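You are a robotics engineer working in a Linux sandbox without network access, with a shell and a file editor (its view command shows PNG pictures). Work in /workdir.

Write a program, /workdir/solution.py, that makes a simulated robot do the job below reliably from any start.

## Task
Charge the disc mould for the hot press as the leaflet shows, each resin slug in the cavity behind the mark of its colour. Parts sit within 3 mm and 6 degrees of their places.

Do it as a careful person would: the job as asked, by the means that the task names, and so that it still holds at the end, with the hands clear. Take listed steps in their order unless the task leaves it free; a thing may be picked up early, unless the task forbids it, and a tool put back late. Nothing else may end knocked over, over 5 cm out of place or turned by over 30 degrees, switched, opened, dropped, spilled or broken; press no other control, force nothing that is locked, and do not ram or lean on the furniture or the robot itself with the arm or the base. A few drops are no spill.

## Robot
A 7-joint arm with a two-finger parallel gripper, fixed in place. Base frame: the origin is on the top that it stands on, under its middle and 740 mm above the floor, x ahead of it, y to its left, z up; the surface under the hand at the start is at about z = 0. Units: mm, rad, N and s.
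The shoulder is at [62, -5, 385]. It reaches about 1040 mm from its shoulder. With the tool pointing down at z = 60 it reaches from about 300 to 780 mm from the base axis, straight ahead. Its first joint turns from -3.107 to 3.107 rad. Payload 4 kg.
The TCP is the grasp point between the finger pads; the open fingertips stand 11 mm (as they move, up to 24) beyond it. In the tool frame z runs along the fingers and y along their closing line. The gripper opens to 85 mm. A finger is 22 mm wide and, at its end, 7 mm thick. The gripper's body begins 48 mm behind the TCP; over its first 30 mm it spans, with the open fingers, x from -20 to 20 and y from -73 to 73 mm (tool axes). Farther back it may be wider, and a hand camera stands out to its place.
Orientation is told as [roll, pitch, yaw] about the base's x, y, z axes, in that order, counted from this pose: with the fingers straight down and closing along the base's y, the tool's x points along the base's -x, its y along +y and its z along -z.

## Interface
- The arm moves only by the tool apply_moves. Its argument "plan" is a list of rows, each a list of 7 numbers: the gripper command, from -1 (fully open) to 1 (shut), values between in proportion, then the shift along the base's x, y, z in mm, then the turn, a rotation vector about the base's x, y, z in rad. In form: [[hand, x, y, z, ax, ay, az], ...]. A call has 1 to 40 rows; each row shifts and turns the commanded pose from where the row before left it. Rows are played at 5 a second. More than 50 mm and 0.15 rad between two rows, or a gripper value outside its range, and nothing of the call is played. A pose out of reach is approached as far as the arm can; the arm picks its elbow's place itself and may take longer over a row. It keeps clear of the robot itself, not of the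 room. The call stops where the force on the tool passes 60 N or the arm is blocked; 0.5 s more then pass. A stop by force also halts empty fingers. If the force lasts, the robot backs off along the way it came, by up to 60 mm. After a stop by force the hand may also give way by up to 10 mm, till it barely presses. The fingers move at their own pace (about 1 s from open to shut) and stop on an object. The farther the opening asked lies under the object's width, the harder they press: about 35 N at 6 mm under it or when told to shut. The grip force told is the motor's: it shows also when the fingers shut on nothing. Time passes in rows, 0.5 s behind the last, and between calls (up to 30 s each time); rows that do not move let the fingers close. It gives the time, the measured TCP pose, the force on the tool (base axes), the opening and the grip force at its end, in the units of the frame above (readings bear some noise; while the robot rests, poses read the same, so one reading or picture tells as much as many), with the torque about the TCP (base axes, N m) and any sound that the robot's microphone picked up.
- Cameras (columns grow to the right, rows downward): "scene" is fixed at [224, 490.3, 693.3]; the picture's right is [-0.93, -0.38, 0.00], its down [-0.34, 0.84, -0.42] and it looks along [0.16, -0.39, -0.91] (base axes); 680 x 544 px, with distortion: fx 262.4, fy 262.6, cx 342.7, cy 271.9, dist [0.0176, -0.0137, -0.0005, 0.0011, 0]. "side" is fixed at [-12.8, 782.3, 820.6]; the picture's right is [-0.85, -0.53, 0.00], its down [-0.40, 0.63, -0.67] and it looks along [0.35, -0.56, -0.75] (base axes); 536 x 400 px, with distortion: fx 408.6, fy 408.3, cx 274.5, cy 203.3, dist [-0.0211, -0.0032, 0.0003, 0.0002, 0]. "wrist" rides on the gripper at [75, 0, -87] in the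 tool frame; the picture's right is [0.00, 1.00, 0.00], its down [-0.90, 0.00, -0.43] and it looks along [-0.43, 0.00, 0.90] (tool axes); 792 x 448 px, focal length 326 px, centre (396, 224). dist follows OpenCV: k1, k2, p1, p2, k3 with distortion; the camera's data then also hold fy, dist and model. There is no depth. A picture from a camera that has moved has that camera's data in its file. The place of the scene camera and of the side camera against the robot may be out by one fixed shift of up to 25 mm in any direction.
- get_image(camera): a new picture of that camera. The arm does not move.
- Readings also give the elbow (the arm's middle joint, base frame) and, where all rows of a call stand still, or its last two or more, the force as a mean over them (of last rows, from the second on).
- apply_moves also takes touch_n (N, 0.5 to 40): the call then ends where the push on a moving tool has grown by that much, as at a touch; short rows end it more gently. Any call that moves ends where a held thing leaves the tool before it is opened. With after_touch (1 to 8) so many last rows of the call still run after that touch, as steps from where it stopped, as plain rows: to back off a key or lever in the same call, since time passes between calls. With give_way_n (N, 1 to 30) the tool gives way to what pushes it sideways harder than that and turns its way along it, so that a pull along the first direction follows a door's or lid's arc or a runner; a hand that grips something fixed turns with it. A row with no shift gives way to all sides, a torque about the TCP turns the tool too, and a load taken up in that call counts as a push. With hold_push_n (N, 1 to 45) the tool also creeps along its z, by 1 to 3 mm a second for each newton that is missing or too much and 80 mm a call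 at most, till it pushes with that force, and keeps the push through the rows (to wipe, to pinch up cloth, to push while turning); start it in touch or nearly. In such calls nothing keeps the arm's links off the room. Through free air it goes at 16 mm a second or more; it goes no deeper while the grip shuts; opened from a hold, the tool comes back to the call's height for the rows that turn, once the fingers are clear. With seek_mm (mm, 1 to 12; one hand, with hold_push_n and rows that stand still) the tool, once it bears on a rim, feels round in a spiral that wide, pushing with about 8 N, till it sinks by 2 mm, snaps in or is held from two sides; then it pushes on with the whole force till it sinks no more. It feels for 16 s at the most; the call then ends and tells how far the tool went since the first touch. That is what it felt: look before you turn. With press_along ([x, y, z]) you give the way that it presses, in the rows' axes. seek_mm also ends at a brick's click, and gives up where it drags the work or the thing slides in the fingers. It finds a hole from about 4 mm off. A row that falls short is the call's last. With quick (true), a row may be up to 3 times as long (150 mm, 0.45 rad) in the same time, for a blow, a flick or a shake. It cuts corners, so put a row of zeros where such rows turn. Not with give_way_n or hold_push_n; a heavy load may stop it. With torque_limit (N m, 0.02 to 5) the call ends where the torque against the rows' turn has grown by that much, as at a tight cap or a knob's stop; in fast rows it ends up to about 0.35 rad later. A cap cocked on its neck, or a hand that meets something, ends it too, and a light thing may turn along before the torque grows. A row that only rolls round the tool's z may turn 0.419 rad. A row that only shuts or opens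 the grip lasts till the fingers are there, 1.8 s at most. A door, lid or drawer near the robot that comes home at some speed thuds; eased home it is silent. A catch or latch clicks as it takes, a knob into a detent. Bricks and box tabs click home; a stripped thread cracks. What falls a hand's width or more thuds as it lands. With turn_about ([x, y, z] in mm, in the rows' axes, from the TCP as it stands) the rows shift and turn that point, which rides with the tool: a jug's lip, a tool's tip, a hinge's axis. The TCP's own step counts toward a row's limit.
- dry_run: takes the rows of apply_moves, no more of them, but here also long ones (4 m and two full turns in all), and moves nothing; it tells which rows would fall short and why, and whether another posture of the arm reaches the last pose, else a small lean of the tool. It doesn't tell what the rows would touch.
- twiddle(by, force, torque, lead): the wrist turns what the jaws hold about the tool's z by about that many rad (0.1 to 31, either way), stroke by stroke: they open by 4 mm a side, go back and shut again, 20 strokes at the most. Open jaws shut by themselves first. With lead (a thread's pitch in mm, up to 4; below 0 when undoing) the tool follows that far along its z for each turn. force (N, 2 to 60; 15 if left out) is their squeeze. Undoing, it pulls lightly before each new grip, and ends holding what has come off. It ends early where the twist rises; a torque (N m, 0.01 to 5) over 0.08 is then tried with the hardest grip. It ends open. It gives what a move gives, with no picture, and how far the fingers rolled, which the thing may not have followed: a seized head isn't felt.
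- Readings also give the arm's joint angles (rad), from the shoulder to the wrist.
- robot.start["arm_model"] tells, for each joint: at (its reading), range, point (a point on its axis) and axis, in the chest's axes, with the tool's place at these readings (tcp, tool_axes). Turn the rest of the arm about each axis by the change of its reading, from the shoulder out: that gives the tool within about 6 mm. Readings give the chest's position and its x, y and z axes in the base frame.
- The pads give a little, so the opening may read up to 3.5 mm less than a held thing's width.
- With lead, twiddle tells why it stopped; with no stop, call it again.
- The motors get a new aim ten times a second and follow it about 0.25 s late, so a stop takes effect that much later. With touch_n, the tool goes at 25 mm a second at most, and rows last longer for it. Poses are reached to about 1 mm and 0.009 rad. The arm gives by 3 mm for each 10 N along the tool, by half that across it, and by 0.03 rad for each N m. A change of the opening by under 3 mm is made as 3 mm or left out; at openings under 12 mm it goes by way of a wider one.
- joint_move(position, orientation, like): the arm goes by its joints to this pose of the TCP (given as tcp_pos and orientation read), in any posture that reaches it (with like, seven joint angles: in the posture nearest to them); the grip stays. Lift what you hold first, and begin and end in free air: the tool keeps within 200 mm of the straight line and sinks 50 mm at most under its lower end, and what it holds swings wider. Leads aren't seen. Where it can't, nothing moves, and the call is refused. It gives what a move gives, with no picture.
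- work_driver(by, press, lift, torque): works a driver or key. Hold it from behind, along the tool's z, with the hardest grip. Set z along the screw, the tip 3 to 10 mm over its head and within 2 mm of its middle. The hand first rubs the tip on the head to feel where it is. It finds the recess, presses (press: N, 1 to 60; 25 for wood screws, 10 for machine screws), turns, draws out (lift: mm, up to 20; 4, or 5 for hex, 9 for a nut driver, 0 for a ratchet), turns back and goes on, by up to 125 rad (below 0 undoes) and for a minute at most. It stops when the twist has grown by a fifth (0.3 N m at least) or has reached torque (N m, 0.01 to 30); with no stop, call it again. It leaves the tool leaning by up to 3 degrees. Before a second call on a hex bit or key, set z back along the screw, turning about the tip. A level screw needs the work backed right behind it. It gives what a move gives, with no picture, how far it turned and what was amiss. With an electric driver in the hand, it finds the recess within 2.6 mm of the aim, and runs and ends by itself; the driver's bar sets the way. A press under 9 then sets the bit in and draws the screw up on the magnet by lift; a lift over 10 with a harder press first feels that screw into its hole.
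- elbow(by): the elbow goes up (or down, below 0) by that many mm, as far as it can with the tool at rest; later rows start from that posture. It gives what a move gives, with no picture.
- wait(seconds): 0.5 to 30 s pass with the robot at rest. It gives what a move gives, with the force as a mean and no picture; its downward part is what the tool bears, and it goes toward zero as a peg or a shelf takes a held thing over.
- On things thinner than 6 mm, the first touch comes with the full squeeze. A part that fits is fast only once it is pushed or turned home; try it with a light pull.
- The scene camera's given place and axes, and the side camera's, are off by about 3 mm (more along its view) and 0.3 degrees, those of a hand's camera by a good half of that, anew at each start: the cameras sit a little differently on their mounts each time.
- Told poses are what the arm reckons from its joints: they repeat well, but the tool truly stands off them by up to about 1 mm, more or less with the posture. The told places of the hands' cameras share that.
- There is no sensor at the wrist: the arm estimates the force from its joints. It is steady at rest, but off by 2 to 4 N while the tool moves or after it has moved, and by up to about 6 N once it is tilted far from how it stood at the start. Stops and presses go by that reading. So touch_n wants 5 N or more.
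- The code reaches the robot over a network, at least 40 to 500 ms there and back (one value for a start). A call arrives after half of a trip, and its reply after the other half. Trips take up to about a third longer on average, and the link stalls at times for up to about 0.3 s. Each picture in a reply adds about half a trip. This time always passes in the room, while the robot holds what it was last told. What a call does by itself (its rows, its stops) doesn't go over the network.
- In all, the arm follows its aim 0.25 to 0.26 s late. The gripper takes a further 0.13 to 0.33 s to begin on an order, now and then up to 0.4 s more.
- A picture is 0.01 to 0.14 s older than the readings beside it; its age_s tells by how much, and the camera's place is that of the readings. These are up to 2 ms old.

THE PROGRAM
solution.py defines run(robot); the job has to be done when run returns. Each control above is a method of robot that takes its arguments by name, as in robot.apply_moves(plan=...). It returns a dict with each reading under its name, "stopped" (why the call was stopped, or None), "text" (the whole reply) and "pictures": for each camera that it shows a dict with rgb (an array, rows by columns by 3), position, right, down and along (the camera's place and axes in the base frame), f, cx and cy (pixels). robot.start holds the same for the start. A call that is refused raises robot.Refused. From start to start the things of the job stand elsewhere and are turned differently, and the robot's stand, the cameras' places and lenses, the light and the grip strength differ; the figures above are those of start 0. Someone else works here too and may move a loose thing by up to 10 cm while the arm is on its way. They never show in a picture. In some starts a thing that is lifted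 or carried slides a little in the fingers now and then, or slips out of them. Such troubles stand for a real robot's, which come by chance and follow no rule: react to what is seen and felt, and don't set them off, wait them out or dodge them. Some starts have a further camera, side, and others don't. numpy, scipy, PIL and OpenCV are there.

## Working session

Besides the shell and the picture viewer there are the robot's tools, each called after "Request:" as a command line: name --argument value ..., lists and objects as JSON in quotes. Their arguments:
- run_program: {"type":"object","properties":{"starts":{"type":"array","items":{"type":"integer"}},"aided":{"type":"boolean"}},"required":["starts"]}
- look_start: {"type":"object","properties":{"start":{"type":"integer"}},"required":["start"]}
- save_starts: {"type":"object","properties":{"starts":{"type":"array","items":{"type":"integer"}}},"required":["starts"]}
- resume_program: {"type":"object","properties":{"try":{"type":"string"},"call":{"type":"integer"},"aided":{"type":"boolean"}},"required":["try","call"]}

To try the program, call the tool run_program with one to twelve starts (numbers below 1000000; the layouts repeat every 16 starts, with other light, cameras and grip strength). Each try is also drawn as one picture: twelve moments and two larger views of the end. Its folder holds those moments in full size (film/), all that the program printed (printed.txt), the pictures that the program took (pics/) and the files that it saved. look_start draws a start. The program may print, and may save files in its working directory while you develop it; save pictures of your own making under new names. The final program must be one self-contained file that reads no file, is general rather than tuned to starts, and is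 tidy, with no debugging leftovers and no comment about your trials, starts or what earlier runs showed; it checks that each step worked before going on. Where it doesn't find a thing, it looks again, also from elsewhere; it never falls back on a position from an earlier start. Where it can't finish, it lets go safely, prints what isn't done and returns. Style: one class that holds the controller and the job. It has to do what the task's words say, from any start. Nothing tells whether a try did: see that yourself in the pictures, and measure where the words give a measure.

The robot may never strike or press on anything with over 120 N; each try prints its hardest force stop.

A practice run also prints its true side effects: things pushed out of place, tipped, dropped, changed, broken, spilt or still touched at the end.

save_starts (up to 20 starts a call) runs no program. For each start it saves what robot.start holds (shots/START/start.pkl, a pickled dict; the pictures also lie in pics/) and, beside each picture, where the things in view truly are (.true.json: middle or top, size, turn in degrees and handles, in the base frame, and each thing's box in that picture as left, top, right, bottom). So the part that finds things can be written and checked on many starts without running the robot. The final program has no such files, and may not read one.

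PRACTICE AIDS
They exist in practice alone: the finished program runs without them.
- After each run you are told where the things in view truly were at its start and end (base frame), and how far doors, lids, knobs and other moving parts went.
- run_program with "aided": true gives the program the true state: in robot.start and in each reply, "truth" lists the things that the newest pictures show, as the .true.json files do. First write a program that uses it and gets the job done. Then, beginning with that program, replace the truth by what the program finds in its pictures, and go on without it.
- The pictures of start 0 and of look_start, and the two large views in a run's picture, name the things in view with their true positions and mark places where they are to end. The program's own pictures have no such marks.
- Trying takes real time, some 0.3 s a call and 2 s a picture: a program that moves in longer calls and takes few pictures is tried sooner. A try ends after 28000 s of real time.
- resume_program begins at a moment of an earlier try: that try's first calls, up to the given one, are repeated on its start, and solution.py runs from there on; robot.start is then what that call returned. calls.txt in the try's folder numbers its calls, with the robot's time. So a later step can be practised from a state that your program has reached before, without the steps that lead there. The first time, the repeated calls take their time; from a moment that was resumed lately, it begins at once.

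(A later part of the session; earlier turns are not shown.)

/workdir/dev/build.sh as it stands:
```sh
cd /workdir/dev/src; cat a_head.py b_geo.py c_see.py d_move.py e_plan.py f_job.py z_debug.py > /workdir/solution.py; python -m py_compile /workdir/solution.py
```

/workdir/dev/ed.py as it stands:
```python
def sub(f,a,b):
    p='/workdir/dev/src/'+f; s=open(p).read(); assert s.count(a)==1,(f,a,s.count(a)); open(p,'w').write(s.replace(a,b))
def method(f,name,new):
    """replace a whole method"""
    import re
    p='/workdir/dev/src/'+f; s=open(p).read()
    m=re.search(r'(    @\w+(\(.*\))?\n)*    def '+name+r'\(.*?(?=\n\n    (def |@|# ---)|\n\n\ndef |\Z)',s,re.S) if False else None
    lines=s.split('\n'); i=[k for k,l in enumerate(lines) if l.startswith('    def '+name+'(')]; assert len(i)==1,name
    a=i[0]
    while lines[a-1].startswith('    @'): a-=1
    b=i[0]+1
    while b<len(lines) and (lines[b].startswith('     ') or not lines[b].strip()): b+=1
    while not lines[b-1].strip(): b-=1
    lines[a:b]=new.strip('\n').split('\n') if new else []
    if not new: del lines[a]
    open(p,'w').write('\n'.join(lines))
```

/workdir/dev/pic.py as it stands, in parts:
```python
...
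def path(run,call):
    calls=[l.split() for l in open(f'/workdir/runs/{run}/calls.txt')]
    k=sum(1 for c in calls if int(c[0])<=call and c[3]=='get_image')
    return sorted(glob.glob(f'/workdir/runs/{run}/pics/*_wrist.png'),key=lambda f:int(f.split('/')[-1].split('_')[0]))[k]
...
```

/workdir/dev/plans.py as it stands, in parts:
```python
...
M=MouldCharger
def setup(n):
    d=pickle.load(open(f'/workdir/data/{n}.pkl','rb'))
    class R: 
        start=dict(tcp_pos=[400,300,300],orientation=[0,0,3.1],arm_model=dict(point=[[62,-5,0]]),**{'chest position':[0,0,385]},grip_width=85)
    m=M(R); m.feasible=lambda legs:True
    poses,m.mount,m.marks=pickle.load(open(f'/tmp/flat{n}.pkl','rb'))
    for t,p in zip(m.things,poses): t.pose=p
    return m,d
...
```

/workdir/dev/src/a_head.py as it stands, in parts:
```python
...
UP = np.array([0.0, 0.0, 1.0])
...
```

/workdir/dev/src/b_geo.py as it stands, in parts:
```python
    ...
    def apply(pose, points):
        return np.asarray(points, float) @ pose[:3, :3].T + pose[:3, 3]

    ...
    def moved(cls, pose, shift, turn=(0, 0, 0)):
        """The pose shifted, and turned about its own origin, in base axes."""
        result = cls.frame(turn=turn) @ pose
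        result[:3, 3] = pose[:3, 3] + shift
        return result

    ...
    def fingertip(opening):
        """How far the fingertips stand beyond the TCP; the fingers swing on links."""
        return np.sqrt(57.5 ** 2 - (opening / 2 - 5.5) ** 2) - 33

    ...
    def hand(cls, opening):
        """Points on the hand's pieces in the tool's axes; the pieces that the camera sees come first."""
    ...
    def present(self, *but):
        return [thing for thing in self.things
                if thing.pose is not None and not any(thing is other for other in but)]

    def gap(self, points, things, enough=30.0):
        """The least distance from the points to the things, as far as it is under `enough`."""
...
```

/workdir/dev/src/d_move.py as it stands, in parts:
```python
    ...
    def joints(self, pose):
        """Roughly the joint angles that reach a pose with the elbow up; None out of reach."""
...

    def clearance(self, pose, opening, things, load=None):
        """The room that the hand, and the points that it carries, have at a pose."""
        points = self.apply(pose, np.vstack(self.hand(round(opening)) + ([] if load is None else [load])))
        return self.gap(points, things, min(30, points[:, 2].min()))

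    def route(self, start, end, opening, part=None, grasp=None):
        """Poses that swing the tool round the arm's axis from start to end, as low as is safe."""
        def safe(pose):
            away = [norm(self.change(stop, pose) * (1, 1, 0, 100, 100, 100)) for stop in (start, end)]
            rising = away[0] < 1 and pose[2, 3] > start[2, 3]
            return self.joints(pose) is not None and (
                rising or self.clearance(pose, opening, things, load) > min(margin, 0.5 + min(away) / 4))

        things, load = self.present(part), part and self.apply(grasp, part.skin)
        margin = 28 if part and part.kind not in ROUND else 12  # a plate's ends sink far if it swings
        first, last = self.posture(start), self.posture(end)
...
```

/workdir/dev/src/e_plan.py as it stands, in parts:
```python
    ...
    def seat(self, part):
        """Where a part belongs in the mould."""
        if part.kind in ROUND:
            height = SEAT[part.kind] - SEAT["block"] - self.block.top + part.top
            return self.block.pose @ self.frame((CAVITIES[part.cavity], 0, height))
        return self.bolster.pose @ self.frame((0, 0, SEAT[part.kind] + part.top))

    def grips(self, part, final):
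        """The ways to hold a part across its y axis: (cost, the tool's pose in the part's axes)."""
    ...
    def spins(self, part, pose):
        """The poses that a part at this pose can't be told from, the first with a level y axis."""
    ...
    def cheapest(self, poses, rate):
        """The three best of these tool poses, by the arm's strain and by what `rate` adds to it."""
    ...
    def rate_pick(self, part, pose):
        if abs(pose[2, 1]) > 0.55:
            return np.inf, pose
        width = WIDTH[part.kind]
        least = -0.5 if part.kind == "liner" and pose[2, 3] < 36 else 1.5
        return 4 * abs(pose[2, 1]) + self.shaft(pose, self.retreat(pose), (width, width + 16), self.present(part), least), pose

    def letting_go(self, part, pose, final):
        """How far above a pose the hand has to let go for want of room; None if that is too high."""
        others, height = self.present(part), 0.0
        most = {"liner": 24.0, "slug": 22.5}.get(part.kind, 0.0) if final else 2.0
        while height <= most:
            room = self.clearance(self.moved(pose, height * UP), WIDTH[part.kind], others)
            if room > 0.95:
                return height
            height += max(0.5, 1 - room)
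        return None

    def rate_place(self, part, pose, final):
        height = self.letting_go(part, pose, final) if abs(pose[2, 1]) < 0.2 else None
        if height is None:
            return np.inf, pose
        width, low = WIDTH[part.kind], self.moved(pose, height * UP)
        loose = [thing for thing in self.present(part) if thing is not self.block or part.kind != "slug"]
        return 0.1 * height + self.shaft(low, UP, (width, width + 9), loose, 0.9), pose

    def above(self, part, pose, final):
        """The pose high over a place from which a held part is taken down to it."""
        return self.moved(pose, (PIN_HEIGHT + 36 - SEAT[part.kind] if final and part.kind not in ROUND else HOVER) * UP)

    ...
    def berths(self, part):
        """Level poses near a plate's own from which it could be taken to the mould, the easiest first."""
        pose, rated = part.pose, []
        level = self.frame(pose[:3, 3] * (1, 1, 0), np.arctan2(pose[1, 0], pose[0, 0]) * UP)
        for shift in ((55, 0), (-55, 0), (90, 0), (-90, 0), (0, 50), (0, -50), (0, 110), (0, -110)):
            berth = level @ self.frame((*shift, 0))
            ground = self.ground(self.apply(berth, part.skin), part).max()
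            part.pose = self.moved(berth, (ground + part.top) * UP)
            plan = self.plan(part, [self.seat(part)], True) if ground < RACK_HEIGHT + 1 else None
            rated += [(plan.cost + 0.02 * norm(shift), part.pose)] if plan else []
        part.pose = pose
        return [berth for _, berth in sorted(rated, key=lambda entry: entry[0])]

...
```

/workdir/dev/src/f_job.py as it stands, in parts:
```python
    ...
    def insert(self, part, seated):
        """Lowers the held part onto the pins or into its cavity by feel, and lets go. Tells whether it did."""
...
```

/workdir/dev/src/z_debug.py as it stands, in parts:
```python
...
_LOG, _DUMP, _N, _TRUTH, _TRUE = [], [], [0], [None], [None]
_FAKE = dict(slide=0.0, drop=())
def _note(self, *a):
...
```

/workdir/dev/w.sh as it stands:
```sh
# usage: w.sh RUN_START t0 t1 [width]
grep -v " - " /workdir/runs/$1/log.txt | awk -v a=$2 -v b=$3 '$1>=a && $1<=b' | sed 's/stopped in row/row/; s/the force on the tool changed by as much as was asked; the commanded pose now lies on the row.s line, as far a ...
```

```bash
cd /workdir; python - <<'E'
import sys; sys.path.insert(0,'/workdir/dev')
from ed import *
sub('e_plan.py','{"liner": 24.0,','{"liner": 38.0,')
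sub('e_plan.py','0.02 * norm(shift)','0.1 * norm(shift)')
E
sh dev/build.sh; python dev/plans.py $(seq 16 31) | cut -d'|' -f1
```

```text
0 liner x-13 z-7 t-16 j7 0.9/0.3 c8.9  1s 
1 liner x-73 z-6 t-24 j7 0.4/0.0 c11.2 [ -7. -54.  -0.] 2s 
2 liner x-13 z-6 t-24 j7 0.3/0.3 c10.4  1s 
3 liner x-27 z-4 t-32 j7 -0.6/0.3 c14.9  0s 
4 liner x-13 z-7 t-16 j7 0.9/0.3 c9.1  1s 
5 liner x-13 z-6 t-24 j7 0.5/0.2 c10.5  1s 
6 liner x-28 z-7 t-16 j7 0.8/0.2 c9.6  1s 
7 liner x-43 z-7 t-16 j7 1.0/0.3 c11.2  0s 
8 liner x-86 z-7 t-16 j7 1.0/0.1 c10.9 [ -5. -55.  -0.] 2s 
9 liner x-14 z-8 t-8 j7 0.8/1.8 c7.7  1s 
10 liner x18 z-4 t-32 j7 0.6/0.2 c18.8  2s 
11 liner x-15 z-10 t0 j7 -0.5/1.3 c7.0  1s 
12 liner x-13 z-7 t-16 j7 0.2/-0.3 c8.3  1s 
13 liner x-13 z-7 t-16 j7 -2.1/0.3 c9.3  1s 
14 liner x-13 z-7 t-16 j7 0.8/0.3 c8.4  1s 
15 liner x3 z-4 t-32 j7 -0.6/0.3 c12.1  1s 
```

```bash
cd /workdir; cat > /tmp/t.py <<'E'
import sys; sys.path.insert(0,'dev')
from plans import *
np.set_printoptions(precision=2,suppress=True,linewidth=200)
for n in (26,):
  m,d=setup(n); p=m.parts[0]
  for cost,g in sorted(m.grips(p,True),key=lambda e:e[0]):
    tip=M.apply(g,M.fingertip(50)*UP); t=np.degrees(np.arctan2(-g[0,2],-g[2,2]))
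    picks=m.cheapest([s@g for s in m.spins(p,p.pose)],lambda q:m.rate_pick(p,q))
    if not picks or cost>10: continue
    places=m.cheapest([s@g for s in m.spins(p,m.seat(p))],lambda q:m.rate_place(p,q,True))
    out='x%.0f z%.0f t%.0f c%.1f pick %.1f'%(tip[0],tip[2]-1,t,cost,picks[0][0])
    for c,place in places:
        pick=picks[0][1]
        out+=' place %.1f h%.0f routes %s %s'%(c,m.letting_go(p,place,True),bool(m.route(m.aim,M.moved(pick,85*UP),66)),bool(m.route(M.moved(pick,85*UP),m.above(p,place,True),50,p,inv(g))))
    print(out)
E
python /tmp/t.py
```

```text
x3 z-4 t-32 c3.7 pick 2.7 place 5.6 h14 routes True False
x-28 z-6 t-24 c4.1 pick 3.1 place 4.8 h9 routes True False
x-12 z-4 t-32 c4.8 pick 2.7 place 5.2 h10 routes True False
x-43 z-6 t-24 c5.2 pick 2.4 place 6.1 h22 routes True False
x2 z-3 t-40 c5.4 pick 4.6 place 7.0 h26 routes True False
x-27 z-4 t-32 c5.8 pick 2.7 place 6.3 h23 routes True False
x-13 z-3 t-40 c6.4 pick 4.6 place 6.1 h17 routes True False
x-42 z-4 t-32 c6.9 pick 2.7 place 6.6 h24 routes True False
x-28 z-3 t-40 c7.5 pick 4.6 place 7.9 h35 routes True False
x-29 z-2 t-24 c8.1 pick 1.5 place 4.5 h6 routes True False
x17 z-3 t-40 c8.3 pick 4.6 place 6.4 h20 routes True False
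x-43 z-3 t-40 c8.5 pick 4.6 place 7.0 h26 routes True False
x-44 z-2 t-24 c9.2 pick 0.9 place 5.8 h19 routes True False
x18 z-4 t-32 c9.5 pick 3.2 place 6.1 h19 routes True True
```

```bash
cd /workdir; python - <<'E'
import sys; sys.path.insert(0,'/workdir/dev')
from ed import *
method('d_move.py','clearance','''
    def room(self, points, things):
        """The least distance from the points to the things and to the top that they stand on."""
        return self.gap(points, things, min(30, points[:, 2].min()))

    def clearance(self, pose, opening, things):
        return self.room(self.apply(pose, np.vstack(self.hand(round(opening)))), things)
''')
sub('d_move.py','''            return self.joints(pose) is not None and (
                rising or self.clearance(pose, opening, things, load) > min(margin, 0.5 + min(away) / 4))

        things, load = self.present(part), part and self.apply(grasp, part.skin)
''','''            need = 0.5 + min(away) / 4
            return self.joints(pose) is not None and (rising or self.clearance(pose, opening, things) > min(12, need) and (
                part is None or self.room(self.apply(pose @ grasp, part.skin), things) > min(margin, need)))

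        things = self.present(part)
''')
sub('z_debug.py',"slide=0.0","slide=0.7")
E
sh dev/build.sh; python dev/plans.py 17 24 26 19 31 18 23 | cut -d'|' -f1
```

```text
1 liner x-73 z-6 t-24 j7 0.4/0.0 c11.2 [ -7. -54.  -0.] 2s 
8 liner x-86 z-7 t-16 j7 1.0/0.1 c10.9 [ -5. -55.  -0.] 2s 
10 liner x18 z-4 t-32 j7 0.6/0.2 c18.8  2s 
3 liner x-27 z-4 t-32 j7 -0.6/0.3 c14.9  0s 
15 liner x3 z-4 t-32 j7 -0.6/0.3 c12.1  1s 
2 liner x-13 z-6 t-24 j7 0.3/0.3 c10.4  1s 
7 liner x-43 z-7 t-16 j7 1.0/0.3 c11.2  0s 
```

Request:
run_program --starts '[33,35,36,42]' --aided true

```text
start 33: the program ran to its end; ended at 897 s after 640 calls; force stops 0; side effects: none; picture: runs/014_start33/film.png
truly, at the start (base frame, mm): mould bolster middle [280.0, 200.0, 46.0], turned -90.0 degrees; brass liner plate middle [185.0, -68.0, 21.0], turned -98.0 degrees; cavity block middle [271.0, -80.0, 33.0], turned -98.0 degrees; pressure plate middle [357.0, -92.0, 25.0], turned -98.0 degrees; yellow resin slug middle [259.0, 447.0, 16.0], turned -90.0 degrees; mould punch middle [359.0, 629.0, 16.0], turned -4.0 degrees; black resin slug middle [267.0, 609.0, 16.0], turned -112.0 degrees; mould punch middle [331.0, 513.0, 23.0], turned -90.0 degrees; green resin slug middle [259.0, 381.0, 16.0], turned -90.0 degrees; mould punch middle [331.0, 447.0, 23.0], turned -90.0 degrees; blue resin slug middle [259.0, 513.0, 16.0], turned -90.0 degrees; mould punch middle [480.0, 501.0, 15.0], turned 23.0 degrees; charge board middle [295.0, 480.0, 4.0], turned -90.0 degrees
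truly, at the end (base frame, mm): mould bolster middle [280.0, 200.0, 46.0], turned -90.0 degrees; brass liner plate middle [280.0, 200.0, 20.0], turned 90.0 degrees; cavity block middle [280.0, 201.0, 34.0], turned 90.0 degrees; pressure plate middle [280.0, 201.0, 72.0], turned 90.0 degrees; yellow resin slug middle [279.0, 261.0, 29.0], turned -79.0 degrees; mould punch middle [280.0, 141.0, 52.0], turned -47.0 degrees; black resin slug middle [280.0, 220.0, 29.0], turned -134.0 degrees; mould punch middle [280.0, 261.0, 52.0], turned -80.0 degrees; green resin slug middle [280.0, 181.0, 29.0], turned -111.0 degrees; mould punch middle [280.0, 221.0, 52.0], turned -65.0 degrees; blue resin slug middle [280.0, 140.0, 29.0], turned 148.0 degrees; mould punch middle [280.0, 181.0, 52.0], turned 34.0 degrees; disc mould leaflet middle [530.0, 231.0, 133.0], turned -91.0 degrees; plate board middle [271.0, -80.0, 10.0], turned -98.0 degrees; charge board middle [295.0, 480.0, 4.0], turned -90.0 degrees
The mould is charged.
clock 896.9 calls 640 cpu 88

start 35: the program ran to its end; ended at 1224 s after 573 calls; force stops 0; side effects: none; picture: runs/014_start35/film.png
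truly, at the start (base frame, mm): mould bolster middle [330.0, 250.0, 46.0], turned -90.0 degrees; brass liner plate middle [228.0, -2.0, 21.0], turned -90.0 degrees; cavity block middle [315.0, -2.0, 33.0], turned -90.0 degrees; pressure plate middle [402.0, -2.0, 25.0], turned -90.0 degrees; yellow resin slug middle [309.0, 497.0, 16.0], turned -90.0 degrees; mould punch middle [410.0, 626.0, 23.0], turned 44.0 degrees; black resin slug middle [309.0, 629.0, 16.0], turned -90.0 degrees; mould punch middle [381.0, 563.0, 23.0], turned -90.0 degrees; green resin slug middle [309.0, 431.0, 16.0], turned -90.0 degrees; mould punch middle [381.0, 497.0, 23.0], turned -90.0 degrees; blue resin slug middle [324.0, 581.0, 16.0], turned 60.0 degrees; mould punch middle [234.0, 672.0, 15.0], turned -50.0 degrees; charge board middle [345.0, 530.0, 4.0], turned -90.0 degrees
truly, at the end (base frame, mm): mould bolster middle [330.0, 250.0, 46.0], turned -90.0 degrees; brass liner plate middle [328.0, 256.0, 57.0], turned 89.0 degrees; cavity block middle [315.0, -2.0, 33.0], turned -90.0 degrees; pressure plate middle [402.0, -2.0, 25.0], turned -90.0 degrees; yellow resin slug middle [309.0, 497.0, 16.0], turned -90.0 degrees; mould punch middle [410.0, 626.0, 23.0], turned 44.0 degrees; black resin slug middle [309.0, 629.0, 16.0], turned -90.0 degrees; mould punch middle [381.0, 563.0, 23.0], turned -90.0 degrees; green resin slug middle [309.0, 431.0, 16.0], turned -90.0 degrees; mould punch middle [381.0, 497.0, 23.0], turned -90.0 degrees; blue resin slug middle [324.0, 581.0, 16.0], turned 60.0 degrees; mould punch middle [234.0, 672.0, 15.0], turned -50.0 degrees; disc mould leaflet middle [570.0, 280.0, 133.0], turned -87.0 degrees; plate board middle [315.0, -2.0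, 10.0], turned -90.0 degrees; charge board middle [345.0, 530.0, 4.0], turned -90.0 degrees
Stopped: a brass liner could not be put in its place. Not in place: brass liner, cavity block, slug, slug, slug, slug, punch, punch, punch, punch, pressure plate
clock 1223.5 calls 573 cpu 346

start 36: the program ran to its end; ended at 1055 s after 595 calls; force stops 0; side effects: none; picture: runs/014_start36/film.png
truly, at the start (base frame, mm): mould bolster middle [330.0, 150.0, 46.0], turned -90.0 degrees; brass liner plate middle [215.0, -122.0, 21.0], turned -93.0 degrees; cavity block middle [302.0, -126.0, 33.0], turned -93.0 degrees; pressure plate middle [389.0, -130.0, 25.0], turned -93.0 degrees; yellow resin slug middle [309.0, 397.0, 16.0], turned -90.0 degrees; mould punch middle [311.0, 573.0, 19.0], turned -155.0 degrees; black resin slug middle [316.0, 514.0, 16.0], turned 25.0 degrees; mould punch middle [381.0, 463.0, 23.0], turned -90.0 degrees; green resin slug middle [309.0, 331.0, 16.0], turned -90.0 degrees; mould punch middle [381.0, 397.0, 23.0], turned -90.0 degrees; blue resin slug middle [309.0, 463.0, 16.0], turned -90.0 degrees; mould punch middle [550.0, 570.0, 15.0], turned -73.0 degrees; charge board middle [345.0, 430.0, 4.0], turned -90.0 degrees
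truly, at the end (base frame, mm): mould bolster middle [330.0, 150.0, 46.0], turned -90.0 degrees; brass liner plate middle [330.0, 150.0, 20.0], turned 90.0 degrees; cavity block middle [330.0, 150.0, 34.0], turned 90.0 degrees; pressure plate middle [330.0, 150.0, 72.0], turned 90.0 degrees; yellow resin slug middle [330.0, 210.0, 29.0], turned -63.0 degrees; mould punch middle [330.0, 91.0, 52.0], turned -158.0 degrees; black resin slug middle [330.0, 170.0, 29.0], turned 35.0 degrees; mould punch middle [330.0, 209.0, 52.0], turned -67.0 degrees; green resin slug middle [330.0, 130.0, 29.0], turned -109.0 degrees; mould punch middle [330.0, 170.0, 52.0], turned 9.0 degrees; blue resin slug middle [330.0, 90.0, 29.0], turned -60.0 degrees; mould punch middle [330.0, 130.0, 52.0], turned 102.0 degrees; disc mould leaflet middle [542.0, 111.0, 133.0], turned -89.0 degrees; plate board middle [302.0, -126.0, 10.0], turned -93.0 degrees; charge board middle [345.0, 430.0, 4.0], turned -90.0 degrees
The mould is charged.
clock 1054.5 calls 595 cpu 68

start 42: the program ran to its end; ended at 916 s after 559 calls; force stops 0; side effects: none; picture: runs/014_start42/film.png
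truly, at the start (base frame, mm): mould bolster middle [280.0, 200.0, 46.0], turned -90.0 degrees; brass liner plate middle [200.0, -62.0, 21.0], turned -88.0 degrees; cavity block middle [287.0, -58.0, 33.0], turned -88.0 degrees; pressure plate middle [374.0, -55.0, 25.0], turned -88.0 degrees; yellow resin slug middle [259.0, 447.0, 16.0], turned -90.0 degrees; mould punch middle [365.0, 629.0, 15.0], turned -126.0 degrees; black resin slug middle [261.0, 618.0, 13.0], turned 127.0 degrees; mould punch middle [352.0, 500.0, 23.0], turned -146.0 degrees; green resin slug middle [259.0, 381.0, 16.0], turned -90.0 degrees; mould punch middle [331.0, 447.0, 23.0], turned -90.0 degrees; blue resin slug middle [261.0, 526.0, 16.0], turned 77.0 degrees; mould punch middle [331.0, 381.0, 23.0], turned -90.0 degrees; disc mould leaflet middle [531.0, 180.0, 133.0], turned -91.0 degrees; plate board middle [287.0, -58.0, 10.0], turned -88.0 degrees
truly, at the end (base frame, mm): mould bolster middle [280.0, 200.0, 46.0], turned -90.0 degrees; brass liner plate middle [280.0, 200.0, 20.0], turned 90.0 degrees; cavity block middle [280.0, 200.0, 34.0], turned 90.0 degrees; pressure plate middle [280.0, 201.0, 72.0], turned 90.0 degrees; yellow resin slug middle [280.0, 260.0, 29.0], turned -91.0 degrees; mould punch middle [280.0, 140.0, 52.0], turned -88.0 degrees; black resin slug middle [280.0, 221.0, 29.0], turned 137.0 degrees; mould punch middle [280.0, 181.0, 52.0], turned -135.0 degrees; green resin slug middle [280.0, 180.0, 29.0], turned -114.0 degrees; mould punch middle [279.0, 260.0, 52.0], turned -70.0 degrees; blue resin slug middle [280.0, 140.0, 29.0], turned 84.0 degrees; mould punch middle [280.0, 221.0, 52.0], turned -79.0 degrees; disc mould leaflet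 middle [531.0, 180.0, 133.0], turned -91.0 degrees; plate board middle [287.0, -58.0, 10.0], turned -88.0 degrees; charge board middle [295.0, 480.0, 4.0], turned -90.0 degrees
The mould is charged.
clock 915.8 calls 559 cpu 109
```

```bash
cd /workdir; sh dev/w.sh 014_start35 60 260 175 | head -70
```

```text
  86.2 #34 mould [-0.16 -0.006 -0.000 0.000 -0.000 0.002] [[406.6] 430] bolster@[330.1 250.5 19.0] y-89.9 t0.0
  94.3 #40 located liner@[228.0 -0.77 21.6] y90.1 t1.9
  94.3 #41 plan liner True 16.4 T[-11.1 0.000 14.2] tilt -40 [-0.92 263.6 35.8 0.44 0.53 -0.64] [1.04 533.5 34.2 -0.35 0.60 0.53]
 102.2 #45 approach liner@[228.3 -1.32 21.3] y89.8 t1.3 0.92
 105.3 #48 GONE punch0@[382.2 563.9 23.0] y0.0 t0.0 [[12.2] 67]
 105.3 #48 searched [slug0@[309.5 498.6 16.0] y0.0 t0.0 slug1@[310.8 627.3 16.0] y-0.0 t0.0 slug2@[310.0 436.5 16.0] y0.0 t0.0 slug3@[322.9 577.0 16.0] y-0.0 t0.0 punch LOST p
 105.3 #48 approach liner@[228.4 -1.61 21.6] y89.8 t0.6 0.92
 116.6 #51 gripped 50.0 31.8 [-0.53 -0.37 -0.31 0.006 0.002 -0.003] [-1.20 0.70 1.00]
 118.5 #52 FAKE slide 0.000 [1.02 -0.45 1.68 -0.001 0.006 -0.004]
 127.0 #55 kept 69.1 0.83
 127.0 #55 in hand liner@[259.8 316.0 126.0] y-89.9 t0.3 [0.012 0.47 2.79 0.003 0.004 -0.007] 69.1 0.83 | err [0.78 -2.03 -0.038] tilt 1
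 127.0 #55 mould [-0.74 -0.61 0.000 -0.000 0.000 -0.006] [[42.1] 58] bolster@[329.2 249.9 19.0] y-90.2 t0.0
 127.0 #55 align [68.8 -66.6 -24.3 -0.002 -0.005 -0.012] [3.50 4.20 -1.10]
 130.9 #58 kept 68.3 0.81
 130.9 #58 in hand liner@[328.5 249.2 101.0] y-90.3 t0.2 [0.25 -0.083 0.21 -0.001 0.001 0.001] 68.3 0.81 | err [0.51 -1.82 -0.032] tilt 1
 130.9 #58 align [0.085 0.15 0.72 -0.001 0.003 -0.004] [0.20 2.30 -0.60]
 135.1 #60 stopped row 10: TOUCH [329.6 262.1 92.9] [4.00 2.50 2.20]
 135.1 #60 lowered 18.4 [1.42 -0.15 56.3 -0.008 0.008 -0.001] [4.00 2.50 2.20] [-0.070 0.37 -0.21]
 148.6 #69 mould [1.81 0.93 -0.001 -0.000 -0.000 0.011] [[203.5] 408] bolster@[330.3 250.2 19.0] y-89.9 t0.0
 148.6 #69 seated? liner@[333.3 251.8 21.2] y-89.5 t0.2 [1.15 0.64 1.18 -0.003 -0.002 -0.004] 0.23 [0.85 0.69 0.31]
 148.6 #69 searched liner LOST
 148.6 #69 searched [slug0@[309.5 498.6 16.0] y0.0 t0.0 slug1@[310.8 627.3 16.0] y-0.0 t0.0 slug2@[310.0 436.5 16.0] y0.0 t0.0 slug3@[322.9 577.0 16.0] y-0.0 t0.0 punch LOST p
 148.6 #69 not near liner LOST
 200.2 #94 searched liner@[327.0 251.2 68.8] y87.5 t3.1
 200.2 #94 searched [slug0@[309.5 498.6 16.0] y0.0 t0.0 slug1@[310.8 627.3 16.0] y-0.0 t0.0 slug2@[310.0 436.5 16.0] y0.0 t0.0 slug3@[322.9 577.0 16.0] y-0.0 t0.0 punch0@[381.
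 229.5 #100 located liner@[327.8 250.0 71.2] y88.5 t5.1
 229.5 #101 plan liner True 5.60 T[-15.0 0.000 12.1] tilt -0 [0.85 390.0 82.0 -0.079 0.043 0.70] [0.77 380.5 32.1 -0.000 -0.000 0.81]
 237.3 #105 approach liner@[330.0 250.0 72.1] y89.8 t6.2 0.79
 240.3 #108 approach liner@[330.2 250.7 76.1] y90.0 t8.9 0.94
 246.1 #111 gripped 50.0 32.0 [-0.34 0.13 -0.047 0.005 -0.001 -0.002] [0.000 1.90 2.20]
 248.0 #112 FAKE slide 0.24 [0.62 0.30 -1.39 0.001 -0.24 -0.002]
 251.0 #115 kept -0.44 0.31
 251.0 #115 in hand liner@[261.8 250.2 129.4] y91.0 t13.6 [0.56 0.44 -1.06 -0.003 -0.24 -0.004] 40.5 0.98 | err [-0.16 0.19 -0.56] tilt 14
 251.0 #115 mould [-2.21 -0.81 -0.000 -0.000 0.000 -0.014] [[62.8] 68] bolster@[329.9 250.4 19.0] y-90.1 t0.0
 251.0 #115 align [66.3 -3.58 -24.7 0.24 0.003 -0.032] [0.30 2.70 -0.50]
 254.6 #118 kept 47.3 0.96
 254.6 #118 in hand liner@[327.7 249.6 101.3] y89.0 t0.5 [-0.34 -0.11 -0.002 -0.003 0.006 -0.001] 47.3 0.96 | err [0.73 -0.40 -0.66] tilt 0
 254.6 #118 align [-0.053 0.14 0.25 -0.009 0.002 0.002] [0.40 1.40 -1.10]
 258.8 #120 stopped row 11: TOUCH [329.0 261.9 87.1] [2.20 4.50 1.00]
 258.8 #120 lowered 9.11 [1.35 0.46 52.9 -0.009 -0.003 0.008] [2.20 4.50 1.00] [-0.52 0.20 0.070]
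```

```bash
cd /workdir; for s in 33 36 42; do echo == $s; grep -E "FAKE|in hand|LOST [a-z]|PUT|GONE|no [a-z]|set down" runs/014_start$s/log.txt | grep -v " - " | sed 's/@\[[^]]*\]//' | awk '{ if ($0 ~ /in hand/) { n=split($0,a,"err"); m=a[2]; gsub(/[][]/,"",m); split(m,e," "); if (e[1]^2+e[2]^2+e[3]^2>4) print } else if ($0 !~ /FAKE/) print }' | cut -c1-150 | head -24; done
```

```text
== 33
 113.0 #61 set down liner y82.0 t0.4 [0.58 0.24 6.35 0.001 0.007 -0.001]
 138.9 #82 no route
 179.0 #106 GONE slug2 y0.0 t0.0 [[2.15] 35]
 179.0 #106 searched [slug0 y0.0 t0.0 slug1@[266.2 610.2 16.0] y0.0 t0.0 slug LOST slug3@[259.9 522.4 16.0] y0.0 t0.0 punch0@[330.4 514.2 23.0] y0.0 t
 190.2 #111 searched [slug0 y0.0 t0.0 slug1@[266.2 610.2 16.0] y0.0 t0.0 slug LOST slug3@[259.9 522.4 16.0] y0.0 t0.0 punch0@[330.4 514.2 23.0] y0.0 t
 196.3 #114 searched [slug0 y0.0 t0.0 slug1@[266.2 610.2 16.0] y0.0 t0.0 slug LOST slug3@[259.9 522.4 16.0] y0.0 t0.0 punch0@[330.4 514.2 23.0] y0.0 t
 270.0 #154 GONE slug3 y0.0 t0.0 [[22.6] 102]
 287.4 #169 no room
 287.4 #169 PUT BACK slug0 y14.7 t17.9
 295.3 #171 set down slug0 y0.4 t1.4 [-0.086 0.14 -0.70 -0.000 -0.003 0.006]
 362.7 #230 no room
 362.7 #230 PUT BACK slug1 y-27.7 t19.7
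 372.4 #232 set down slug1 y-0.7 t0.8 [0.22 0.41 -0.49 0.006 -0.002 -0.004]
 441.0 #291 no room
 441.0 #291 PUT BACK slug2 y-25.4 t28.2
 449.6 #293 set down slug2 y-0.3 t3.8 [0.43 0.13 0.49 -0.000 -0.002 -0.004]
 477.0 #317 in hand slug2 y-24.7 t21.6 [-0.43 -0.16 2.65 0.001 0.38 -0.000] 17.4 0.83 | err [-2.63 -2.07 -2.36] tilt 24
 480.4 #320 in hand slug2 y-23.2 t0.2 [0.061 0.084 -0.000 0.000 -0.000 -0.000] 19.3 0.68 | err [-2.80 -2.77 -1.18] tilt 3
 513.3 #349 LOST slug3 y0.1 t0.2 0.000
 541.6 #372 no room
 541.6 #372 PUT BACK slug3 y7.5 t28.2
 551.8 #374 set down slug3 y-0.0 t2.1 [0.76 0.10 0.66 0.001 0.005 0.002]
 763.2 #540 set down punch3 y84.3 t89.7 [-0.065 0.68 0.71 0.006 -0.000 0.004]
 792.1 #564 in hand punch3 y59.9 t4.6 [-1.42 -0.69 2.01 -0.002 -0.072 -0.002] 20.3 0.96 | err [-0.023 0.14 -2.45] tilt 3
== 36
 536.3 #298 LOST punch1 y-0.2 t0.1 0.000
 589.6 #329 set down punch1 y134.9 t89.5 [-0.014 0.069 -0.075 0.006 -0.006 -0.001]
 631.5 #354 in hand punch1 y29.8 t1.2 [-1.70 -0.037 1.83 0.001 0.017 0.001] 18.9 0.90 | err [0.73 0.59 -3.49] tilt 0
 639.4 #356 set down punch1 y29.8 t0.4 [0.45 -0.38 -1.54 0.005 0.004 0.001]
 745.3 #419 in hand punch2 y24.7 t42.4 [-8.71 0.41 0.28 0.002 -0.74 0.001] 16.1 0.96 | err [0.63 -3.11 0.51] tilt 29
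 745.3 #419 no room
 745.3 #419 PUT BACK punch2 y24.7 t42.4
 752.5 #420 LOST punch2 y-0.3 t9.2 0.000
 808.4 #451 set down punch2 y135.0 t89.9 [-0.17 0.12 0.76 0.000 0.002 0.001]
 854.6 #477 set down punch2 y-89.9 t0.2 [0.55 -0.14 0.63 -0.003 0.002 -0.000]
 961.0 #542 in hand punch3 y92.5 t1.2 [-0.61 0.18 -0.000 0.000 0.000 0.000] 23.1 0.87 | err [-0.10 -0.97 -2.09] tilt 1
== 42
 122.7 #59 GONE punch3 y137.4 t5.1 [[22.9] 80]
 147.3 #68 set down liner y92.1 t0.2 [-0.35 0.34 0.51 -0.001 0.002 -0.002]
 168.8 #82 GONE punch3 y-179.5 t84.1 [[-0.25] 72]
 190.0 #94 GONE punch3 y-178.0 t83.0 [[14.4] 49]
 221.2 #105 in hand liner y-90.0 t0.6 [8.39 -0.10 -0.33 -0.000 0.006 -0.000] 37.6 0.63 | err [0.19 -8.85 -0.47] tilt 4
 346.4 #178 in hand slug0 y26.1 t23.6 [-1.63 0.43 0.83 -0.001 -0.41 -0.000] 18.6 0.95 | err [0.79 1.66 0.87] tilt 22
 346.4 #178 no room
 346.4 #178 PUT BACK slug0 y26.1 t23.6
 355.4 #180 set down slug0 y0.2 t1.6 [-0.68 0.44 0.18 -0.004 -0.001 0.004]
 588.5 #348 in hand punch0 y19.7 t1.2 [0.78 0.23 0.25 0.001 -0.021 0.000] 21.8 0.83 | err [0.38 1.08 1.81] tilt 0
 592.8 #351 in hand punch0 y19.7 t0.2 [0.29 -0.20 0.000 -0.000 0.000 -0.000] 25.3 0.80 | err [1.13 2.28 2.44] tilt 1
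 727.0 #449 GONE punch3 y90.5 t83.8 [[7.74] 66]
```

```bash
cd /workdir; sh dev/w.sh 014_start35 259 1300 150 | grep -vE "searched \[|kept|stopped|approach|GONE" | head -60; for d in runs/009* runs/010* runs/012* runs/014*; do echo -n "$(basename $d): "; awk '/plan liner/{f=1} /plan block/{f=0} f&&/lowered/{printf "%s %s %s %s | ", $4,$5,$6,$7}' $d/log.txt | cut -c1-200; echo; done
```

```text
 271.4 #129 mould [2.39 0.77 -0.000 -0.000 -0.000 0.015] [[207.2] 406] bolster@[330.1 250.4 19.0] y-90.0 t0.0
 271.4 #129 seated? liner@[333.3 251.9 21.4] y-89.5 t0.4 [0.87 0.69 1.41 -0.007 0.002 -0.006] 0.23 [0.85 0.68 0.30]
 271.4 #129 searched liner LOST
 271.4 #129 not near liner LOST
 316.7 #154 searched liner@[326.9 251.5 68.5] y87.5 t3.2
 346.3 #160 located liner@[328.1 249.9 70.9] y88.6 t5.2
 346.3 #161 plan liner True 6.20 T[-13.3 0.000 13.4] tilt 8 [0.77 357.1 83.1 0.016 -0.062 0.79] [0.68 351.3 33.4 0.11 -0.086 0.90]
 363.0 #171 gripped 50.0 31.8 [-0.25 0.21 -0.20 -0.003 0.004 0.002] [2.30 3.70 0.30]
 364.9 #172 FAKE slide -0.17 [-0.25 0.17 5.49 -0.004 0.18 0.003]
 367.9 #175 in hand liner@[263.0 235.2 124.0] y90.7 t9.2 [-0.12 0.84 5.10 -0.003 0.16 0.002] 43.5 0.97 | err [-0.048 0.19 -0.039] tilt 9
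 367.9 #175 mould [-2.21 -0.77 -0.000 -0.000 0.000 -0.017] [[56.3] 61] bolster@[330.2 250.4 19.0] y-90.1 t0.0
 367.9 #175 align [65.6 17.3 -24.5 -0.16 0.005 -0.029] [2.30 3.90 -2.80]
 371.1 #178 in hand liner@[327.0 249.9 102.1] y89.0 t0.3 [-0.14 -0.54 -0.001 0.000 0.001 -0.000] 48.7 0.97 | err [-0.047 -0.14 0.12] tilt 0
 371.1 #178 align [1.00 -0.14 -0.47 -0.003 -0.004 -0.001] [0.80 4.50 -0.60]
 373.8 #181 in hand liner@[328.3 249.5 101.4] y88.9 t0.3 [-0.37 -0.18 -0.001 0.001 -0.000 0.001] 45.8 0.96 | err [0.27 -0.51 -0.56] tilt 0
 373.8 #181 align [-0.35 0.22 0.22 -0.002 -0.005 0.001] [1.80 5.20 -0.70]
 377.9 #183 lowered 5.30 [1.35 0.58 55.6 -0.012 -0.004 0.012] [3.40 4.00 0.60] [-0.24 0.40 0.030]
 390.4 #192 mould [1.97 0.48 -0.000 -0.000 -0.000 0.019] [[213.9] 407] bolster@[330.0 250.2 19.0] y-89.9 t0.0
 390.4 #192 seated? liner@[332.9 251.9 21.9] y-89.5 t0.2 [1.00 1.22 1.95 0.003 -0.002 -0.012] 0.22 [0.83 0.67 0.31]
 390.4 #192 searched liner@[327.2 249.6 72.6] y88.2 t5.0
 401.8 #198 located liner@[330.0 250.8 78.2] y90.0 t8.7
 401.8 #199 plan liner True 6.64 T[-16.7 0.000 13.4] tilt -8 [0.96 429.8 89.3 -0.22 0.18 0.61] [0.85 411.9 33.4 -0.094 0.10 0.74]
 418.8 #209 gripped 50.0 32.4 [-0.25 0.26 0.36 0.002 0.002 -0.002] [1.50 2.60 2.70]
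 420.8 #210 FAKE slide 0.000 [-0.018 0.25 1.01 -0.002 -0.002 -0.002]
 424.0 #213 in hand liner@[262.1 259.7 127.8] y91.4 t0.3 [-0.57 -0.020 1.24 0.000 0.004 -0.004] 56.3 0.95 | err [0.078 -0.28 -0.24] tilt 0
 424.0 #213 mould [-2.30 -0.71 -0.000 -0.000 0.000 -0.022] [[66.3] 69] bolster@[329.6 250.0 19.0] y-90.1 t0.0
 424.0 #213 align [66.0 -10.5 -26.0 0.004 -0.005 -0.048] [1.40 3.90 -0.50]
 427.3 #216 in hand liner@[327.5 249.3 101.4] y88.7 t0.4 [0.12 0.15 0.34 -0.001 0.001 -0.000] 54.1 0.95 | err [0.51 0.32 -0.65] tilt 0
 427.3 #216 align [-0.11 0.073 0.24 -0.006 0.002 -0.002] [-0.30 3.80 0.30]
 432.4 #218 lowered 7.62 [0.51 4.33 41.6 -0.063 -0.004 0.010] [1.60 3.10 -2.20] [-0.090 0.090 -0.030]
 444.2 #227 mould [1.90 1.09 -0.000 -0.000 -0.000 0.014] [[246.5] 408] bolster@[329.2 250.4 19.0] y-90.6 t0.0
 444.2 #227 seated? liner@[330.2 250.1 19.8] y-90.0 t0.4 [-0.90 -1.46 -0.16 0.001 0.007 -0.004] 0.40 [0.86 0.70 0.31]
 444.2 #227 searched liner LOST
 444.2 #227 not near liner LOST
 489.0 #252 searched liner LOST
 516.1 #258 mould [-0.85 -1.26 -0.001 -0.000 -0.000 -0.002] [[265.5] 410] bolster@[330.3 250.3 19.0] y-89.9 t0.0
 516.1 #258 seated? liner@[329.5 249.9 20.5] y-90.4 t0.4 [0.089 0.87 0.47 0.001 0.006 -0.006] 0.38 [0.88 0.71 0.32]
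 516.1 #258 searched liner LOST
 516.1 #258 not near liner LOST
 558.1 #283 searched liner LOST
 584.7 #289 mould [0.81 1.28 -0.001 -0.000 -0.000 0.002] [[262.0] 407] bolster@[330.2 250.3 19.0] y-89.9 t0.0
 584.7 #289 seated? liner@[330.0 249.9 20.1] y-90.1 t0.4 [-1.06 -1.62 0.14 0.001 0.007 -0.006] 0.40 [0.87 0.71 0.31]
 584.7 #289 searched liner LOST
 584.7 #289 not near liner LOST
 628.5 #314 searched liner@[330.7 251.1 24.2] y90.4 t1.5
 650.4 #315 unwind [0.51 0.52 -0.53 2.02 0.40 0.70 -0.54]
 652.7 #316 swing [0.90 0.45 0.000 2.04 0.000 0.65 -0.15] [0.88 0.45 -0.010 2.04 0.005 0.65 -0.15] None
 657.1 #321 located liner@[329.3 249.9 23.1] y89.6 t1.9
 657.1 #322 plan liner True 14.9 T[-15.0 0.000 20.1] tilt -0 [0.77 367.0 43.6 0.005 -0.033 0.79] [0.78 380.0 40.1 -0.000 -0.000 0.80]
 676.6 #336 located liner@[330.7 250.1 33.9] y90.6 t11.9
 676.6 #337 plan liner True 10.6 T[-31.7 0.000 13.4] tilt -8 [0.56 388.9 50.1 0.13 0.13 -2.14] [0.88 424.0 33.4 -0.090 0.11 0.70]
 688.6 #341 searched liner LOST
 694.8 #342 not near liner LOST
 735.5 #367 searched liner LOST
 762.0 #373 mould [-1.02 -1.27 -0.001 -0.000 -0.000 -0.003] [[270.4] 410] bolster@[330.0 250.3 19.0] y-89.9 t0.0
 762.0 #373 seated? liner@[329.4 249.9 20.8] y-90.3 t0.3 [0.46 0.88 0.80 -0.003 0.004 -0.003] 0.38 [0.88 0.70 0.31]
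 762.0 #373 searched liner LOST
 762.0 #373 not near liner LOST
 804.8 #398 searched liner LOST
 831.6 #404 mould [1.04 1.22 -0.001 -0.000 -0.000 0.003] [[269.0] 408] bolster@[330.0 250.2 19.0] y-90.0 t0.0
009_start32: 9.45 0.68 [-0.17 -0.24 | 

009_start33: 11.0 0.016 [-0.056 -0.18 | 

009_start46: 7.95 -1.13 [0.74 0.34 | 

010_start32: 9.03 64.8 [0.006 0.66 | 8.69 64.8 [-0.094 0.071 | 9.20 42.1 [0.75 -0.28 | 

010_start33: 9.68 0.18 [-0.70 -0.53 | 

010_start34: 2.86 34.2 [1.25 -2.17 | 18.9 0.72 [-0.57 1.83 | 

010_start41: 11.1 0.100 [0.66 0.17 | 

012_start32: 4.37 [0.050 0.49 73.2 | 4.37 [0.050 0.29 73.0 | 5.25 [-0.056 -0.056 73.6 | 5.25 [0.044 -0.26 73.2 | 5.53 [1.32 -1.91 5.02 | 

012_start33: 
012_start34: 6.06 [0.54 -0.017 6.98 | 

012_start35: 21.8 [-0.061 1.23 21.7 | 

012_start36: 5.61 [0.24 0.57 72.6 | 5.61 [0.24 0.57 72.6 | 5.74 [0.28 0.21 72.7 | 5.74 [0.28 0.11 72.5 | 6.57 [-1.13 -1.66 8.56 | 

012_start37: 9.19 [0.93 -0.47 9.61 | 

014_start33: 26.5 [-0.18 -0.17 25.0 | 

014_start35: 18.4 [1.42 -0.15 56.3 | 9.11 [1.35 0.46 52.9 | 5.30 [1.35 0.58 55.6 | 7.62 [0.51 4.33 41.6 | 

014_start36: 7.55 [0.26 0.15 7.11 | 

014_start42: 6.41 [-0.22 0.58 6.78 | 
```

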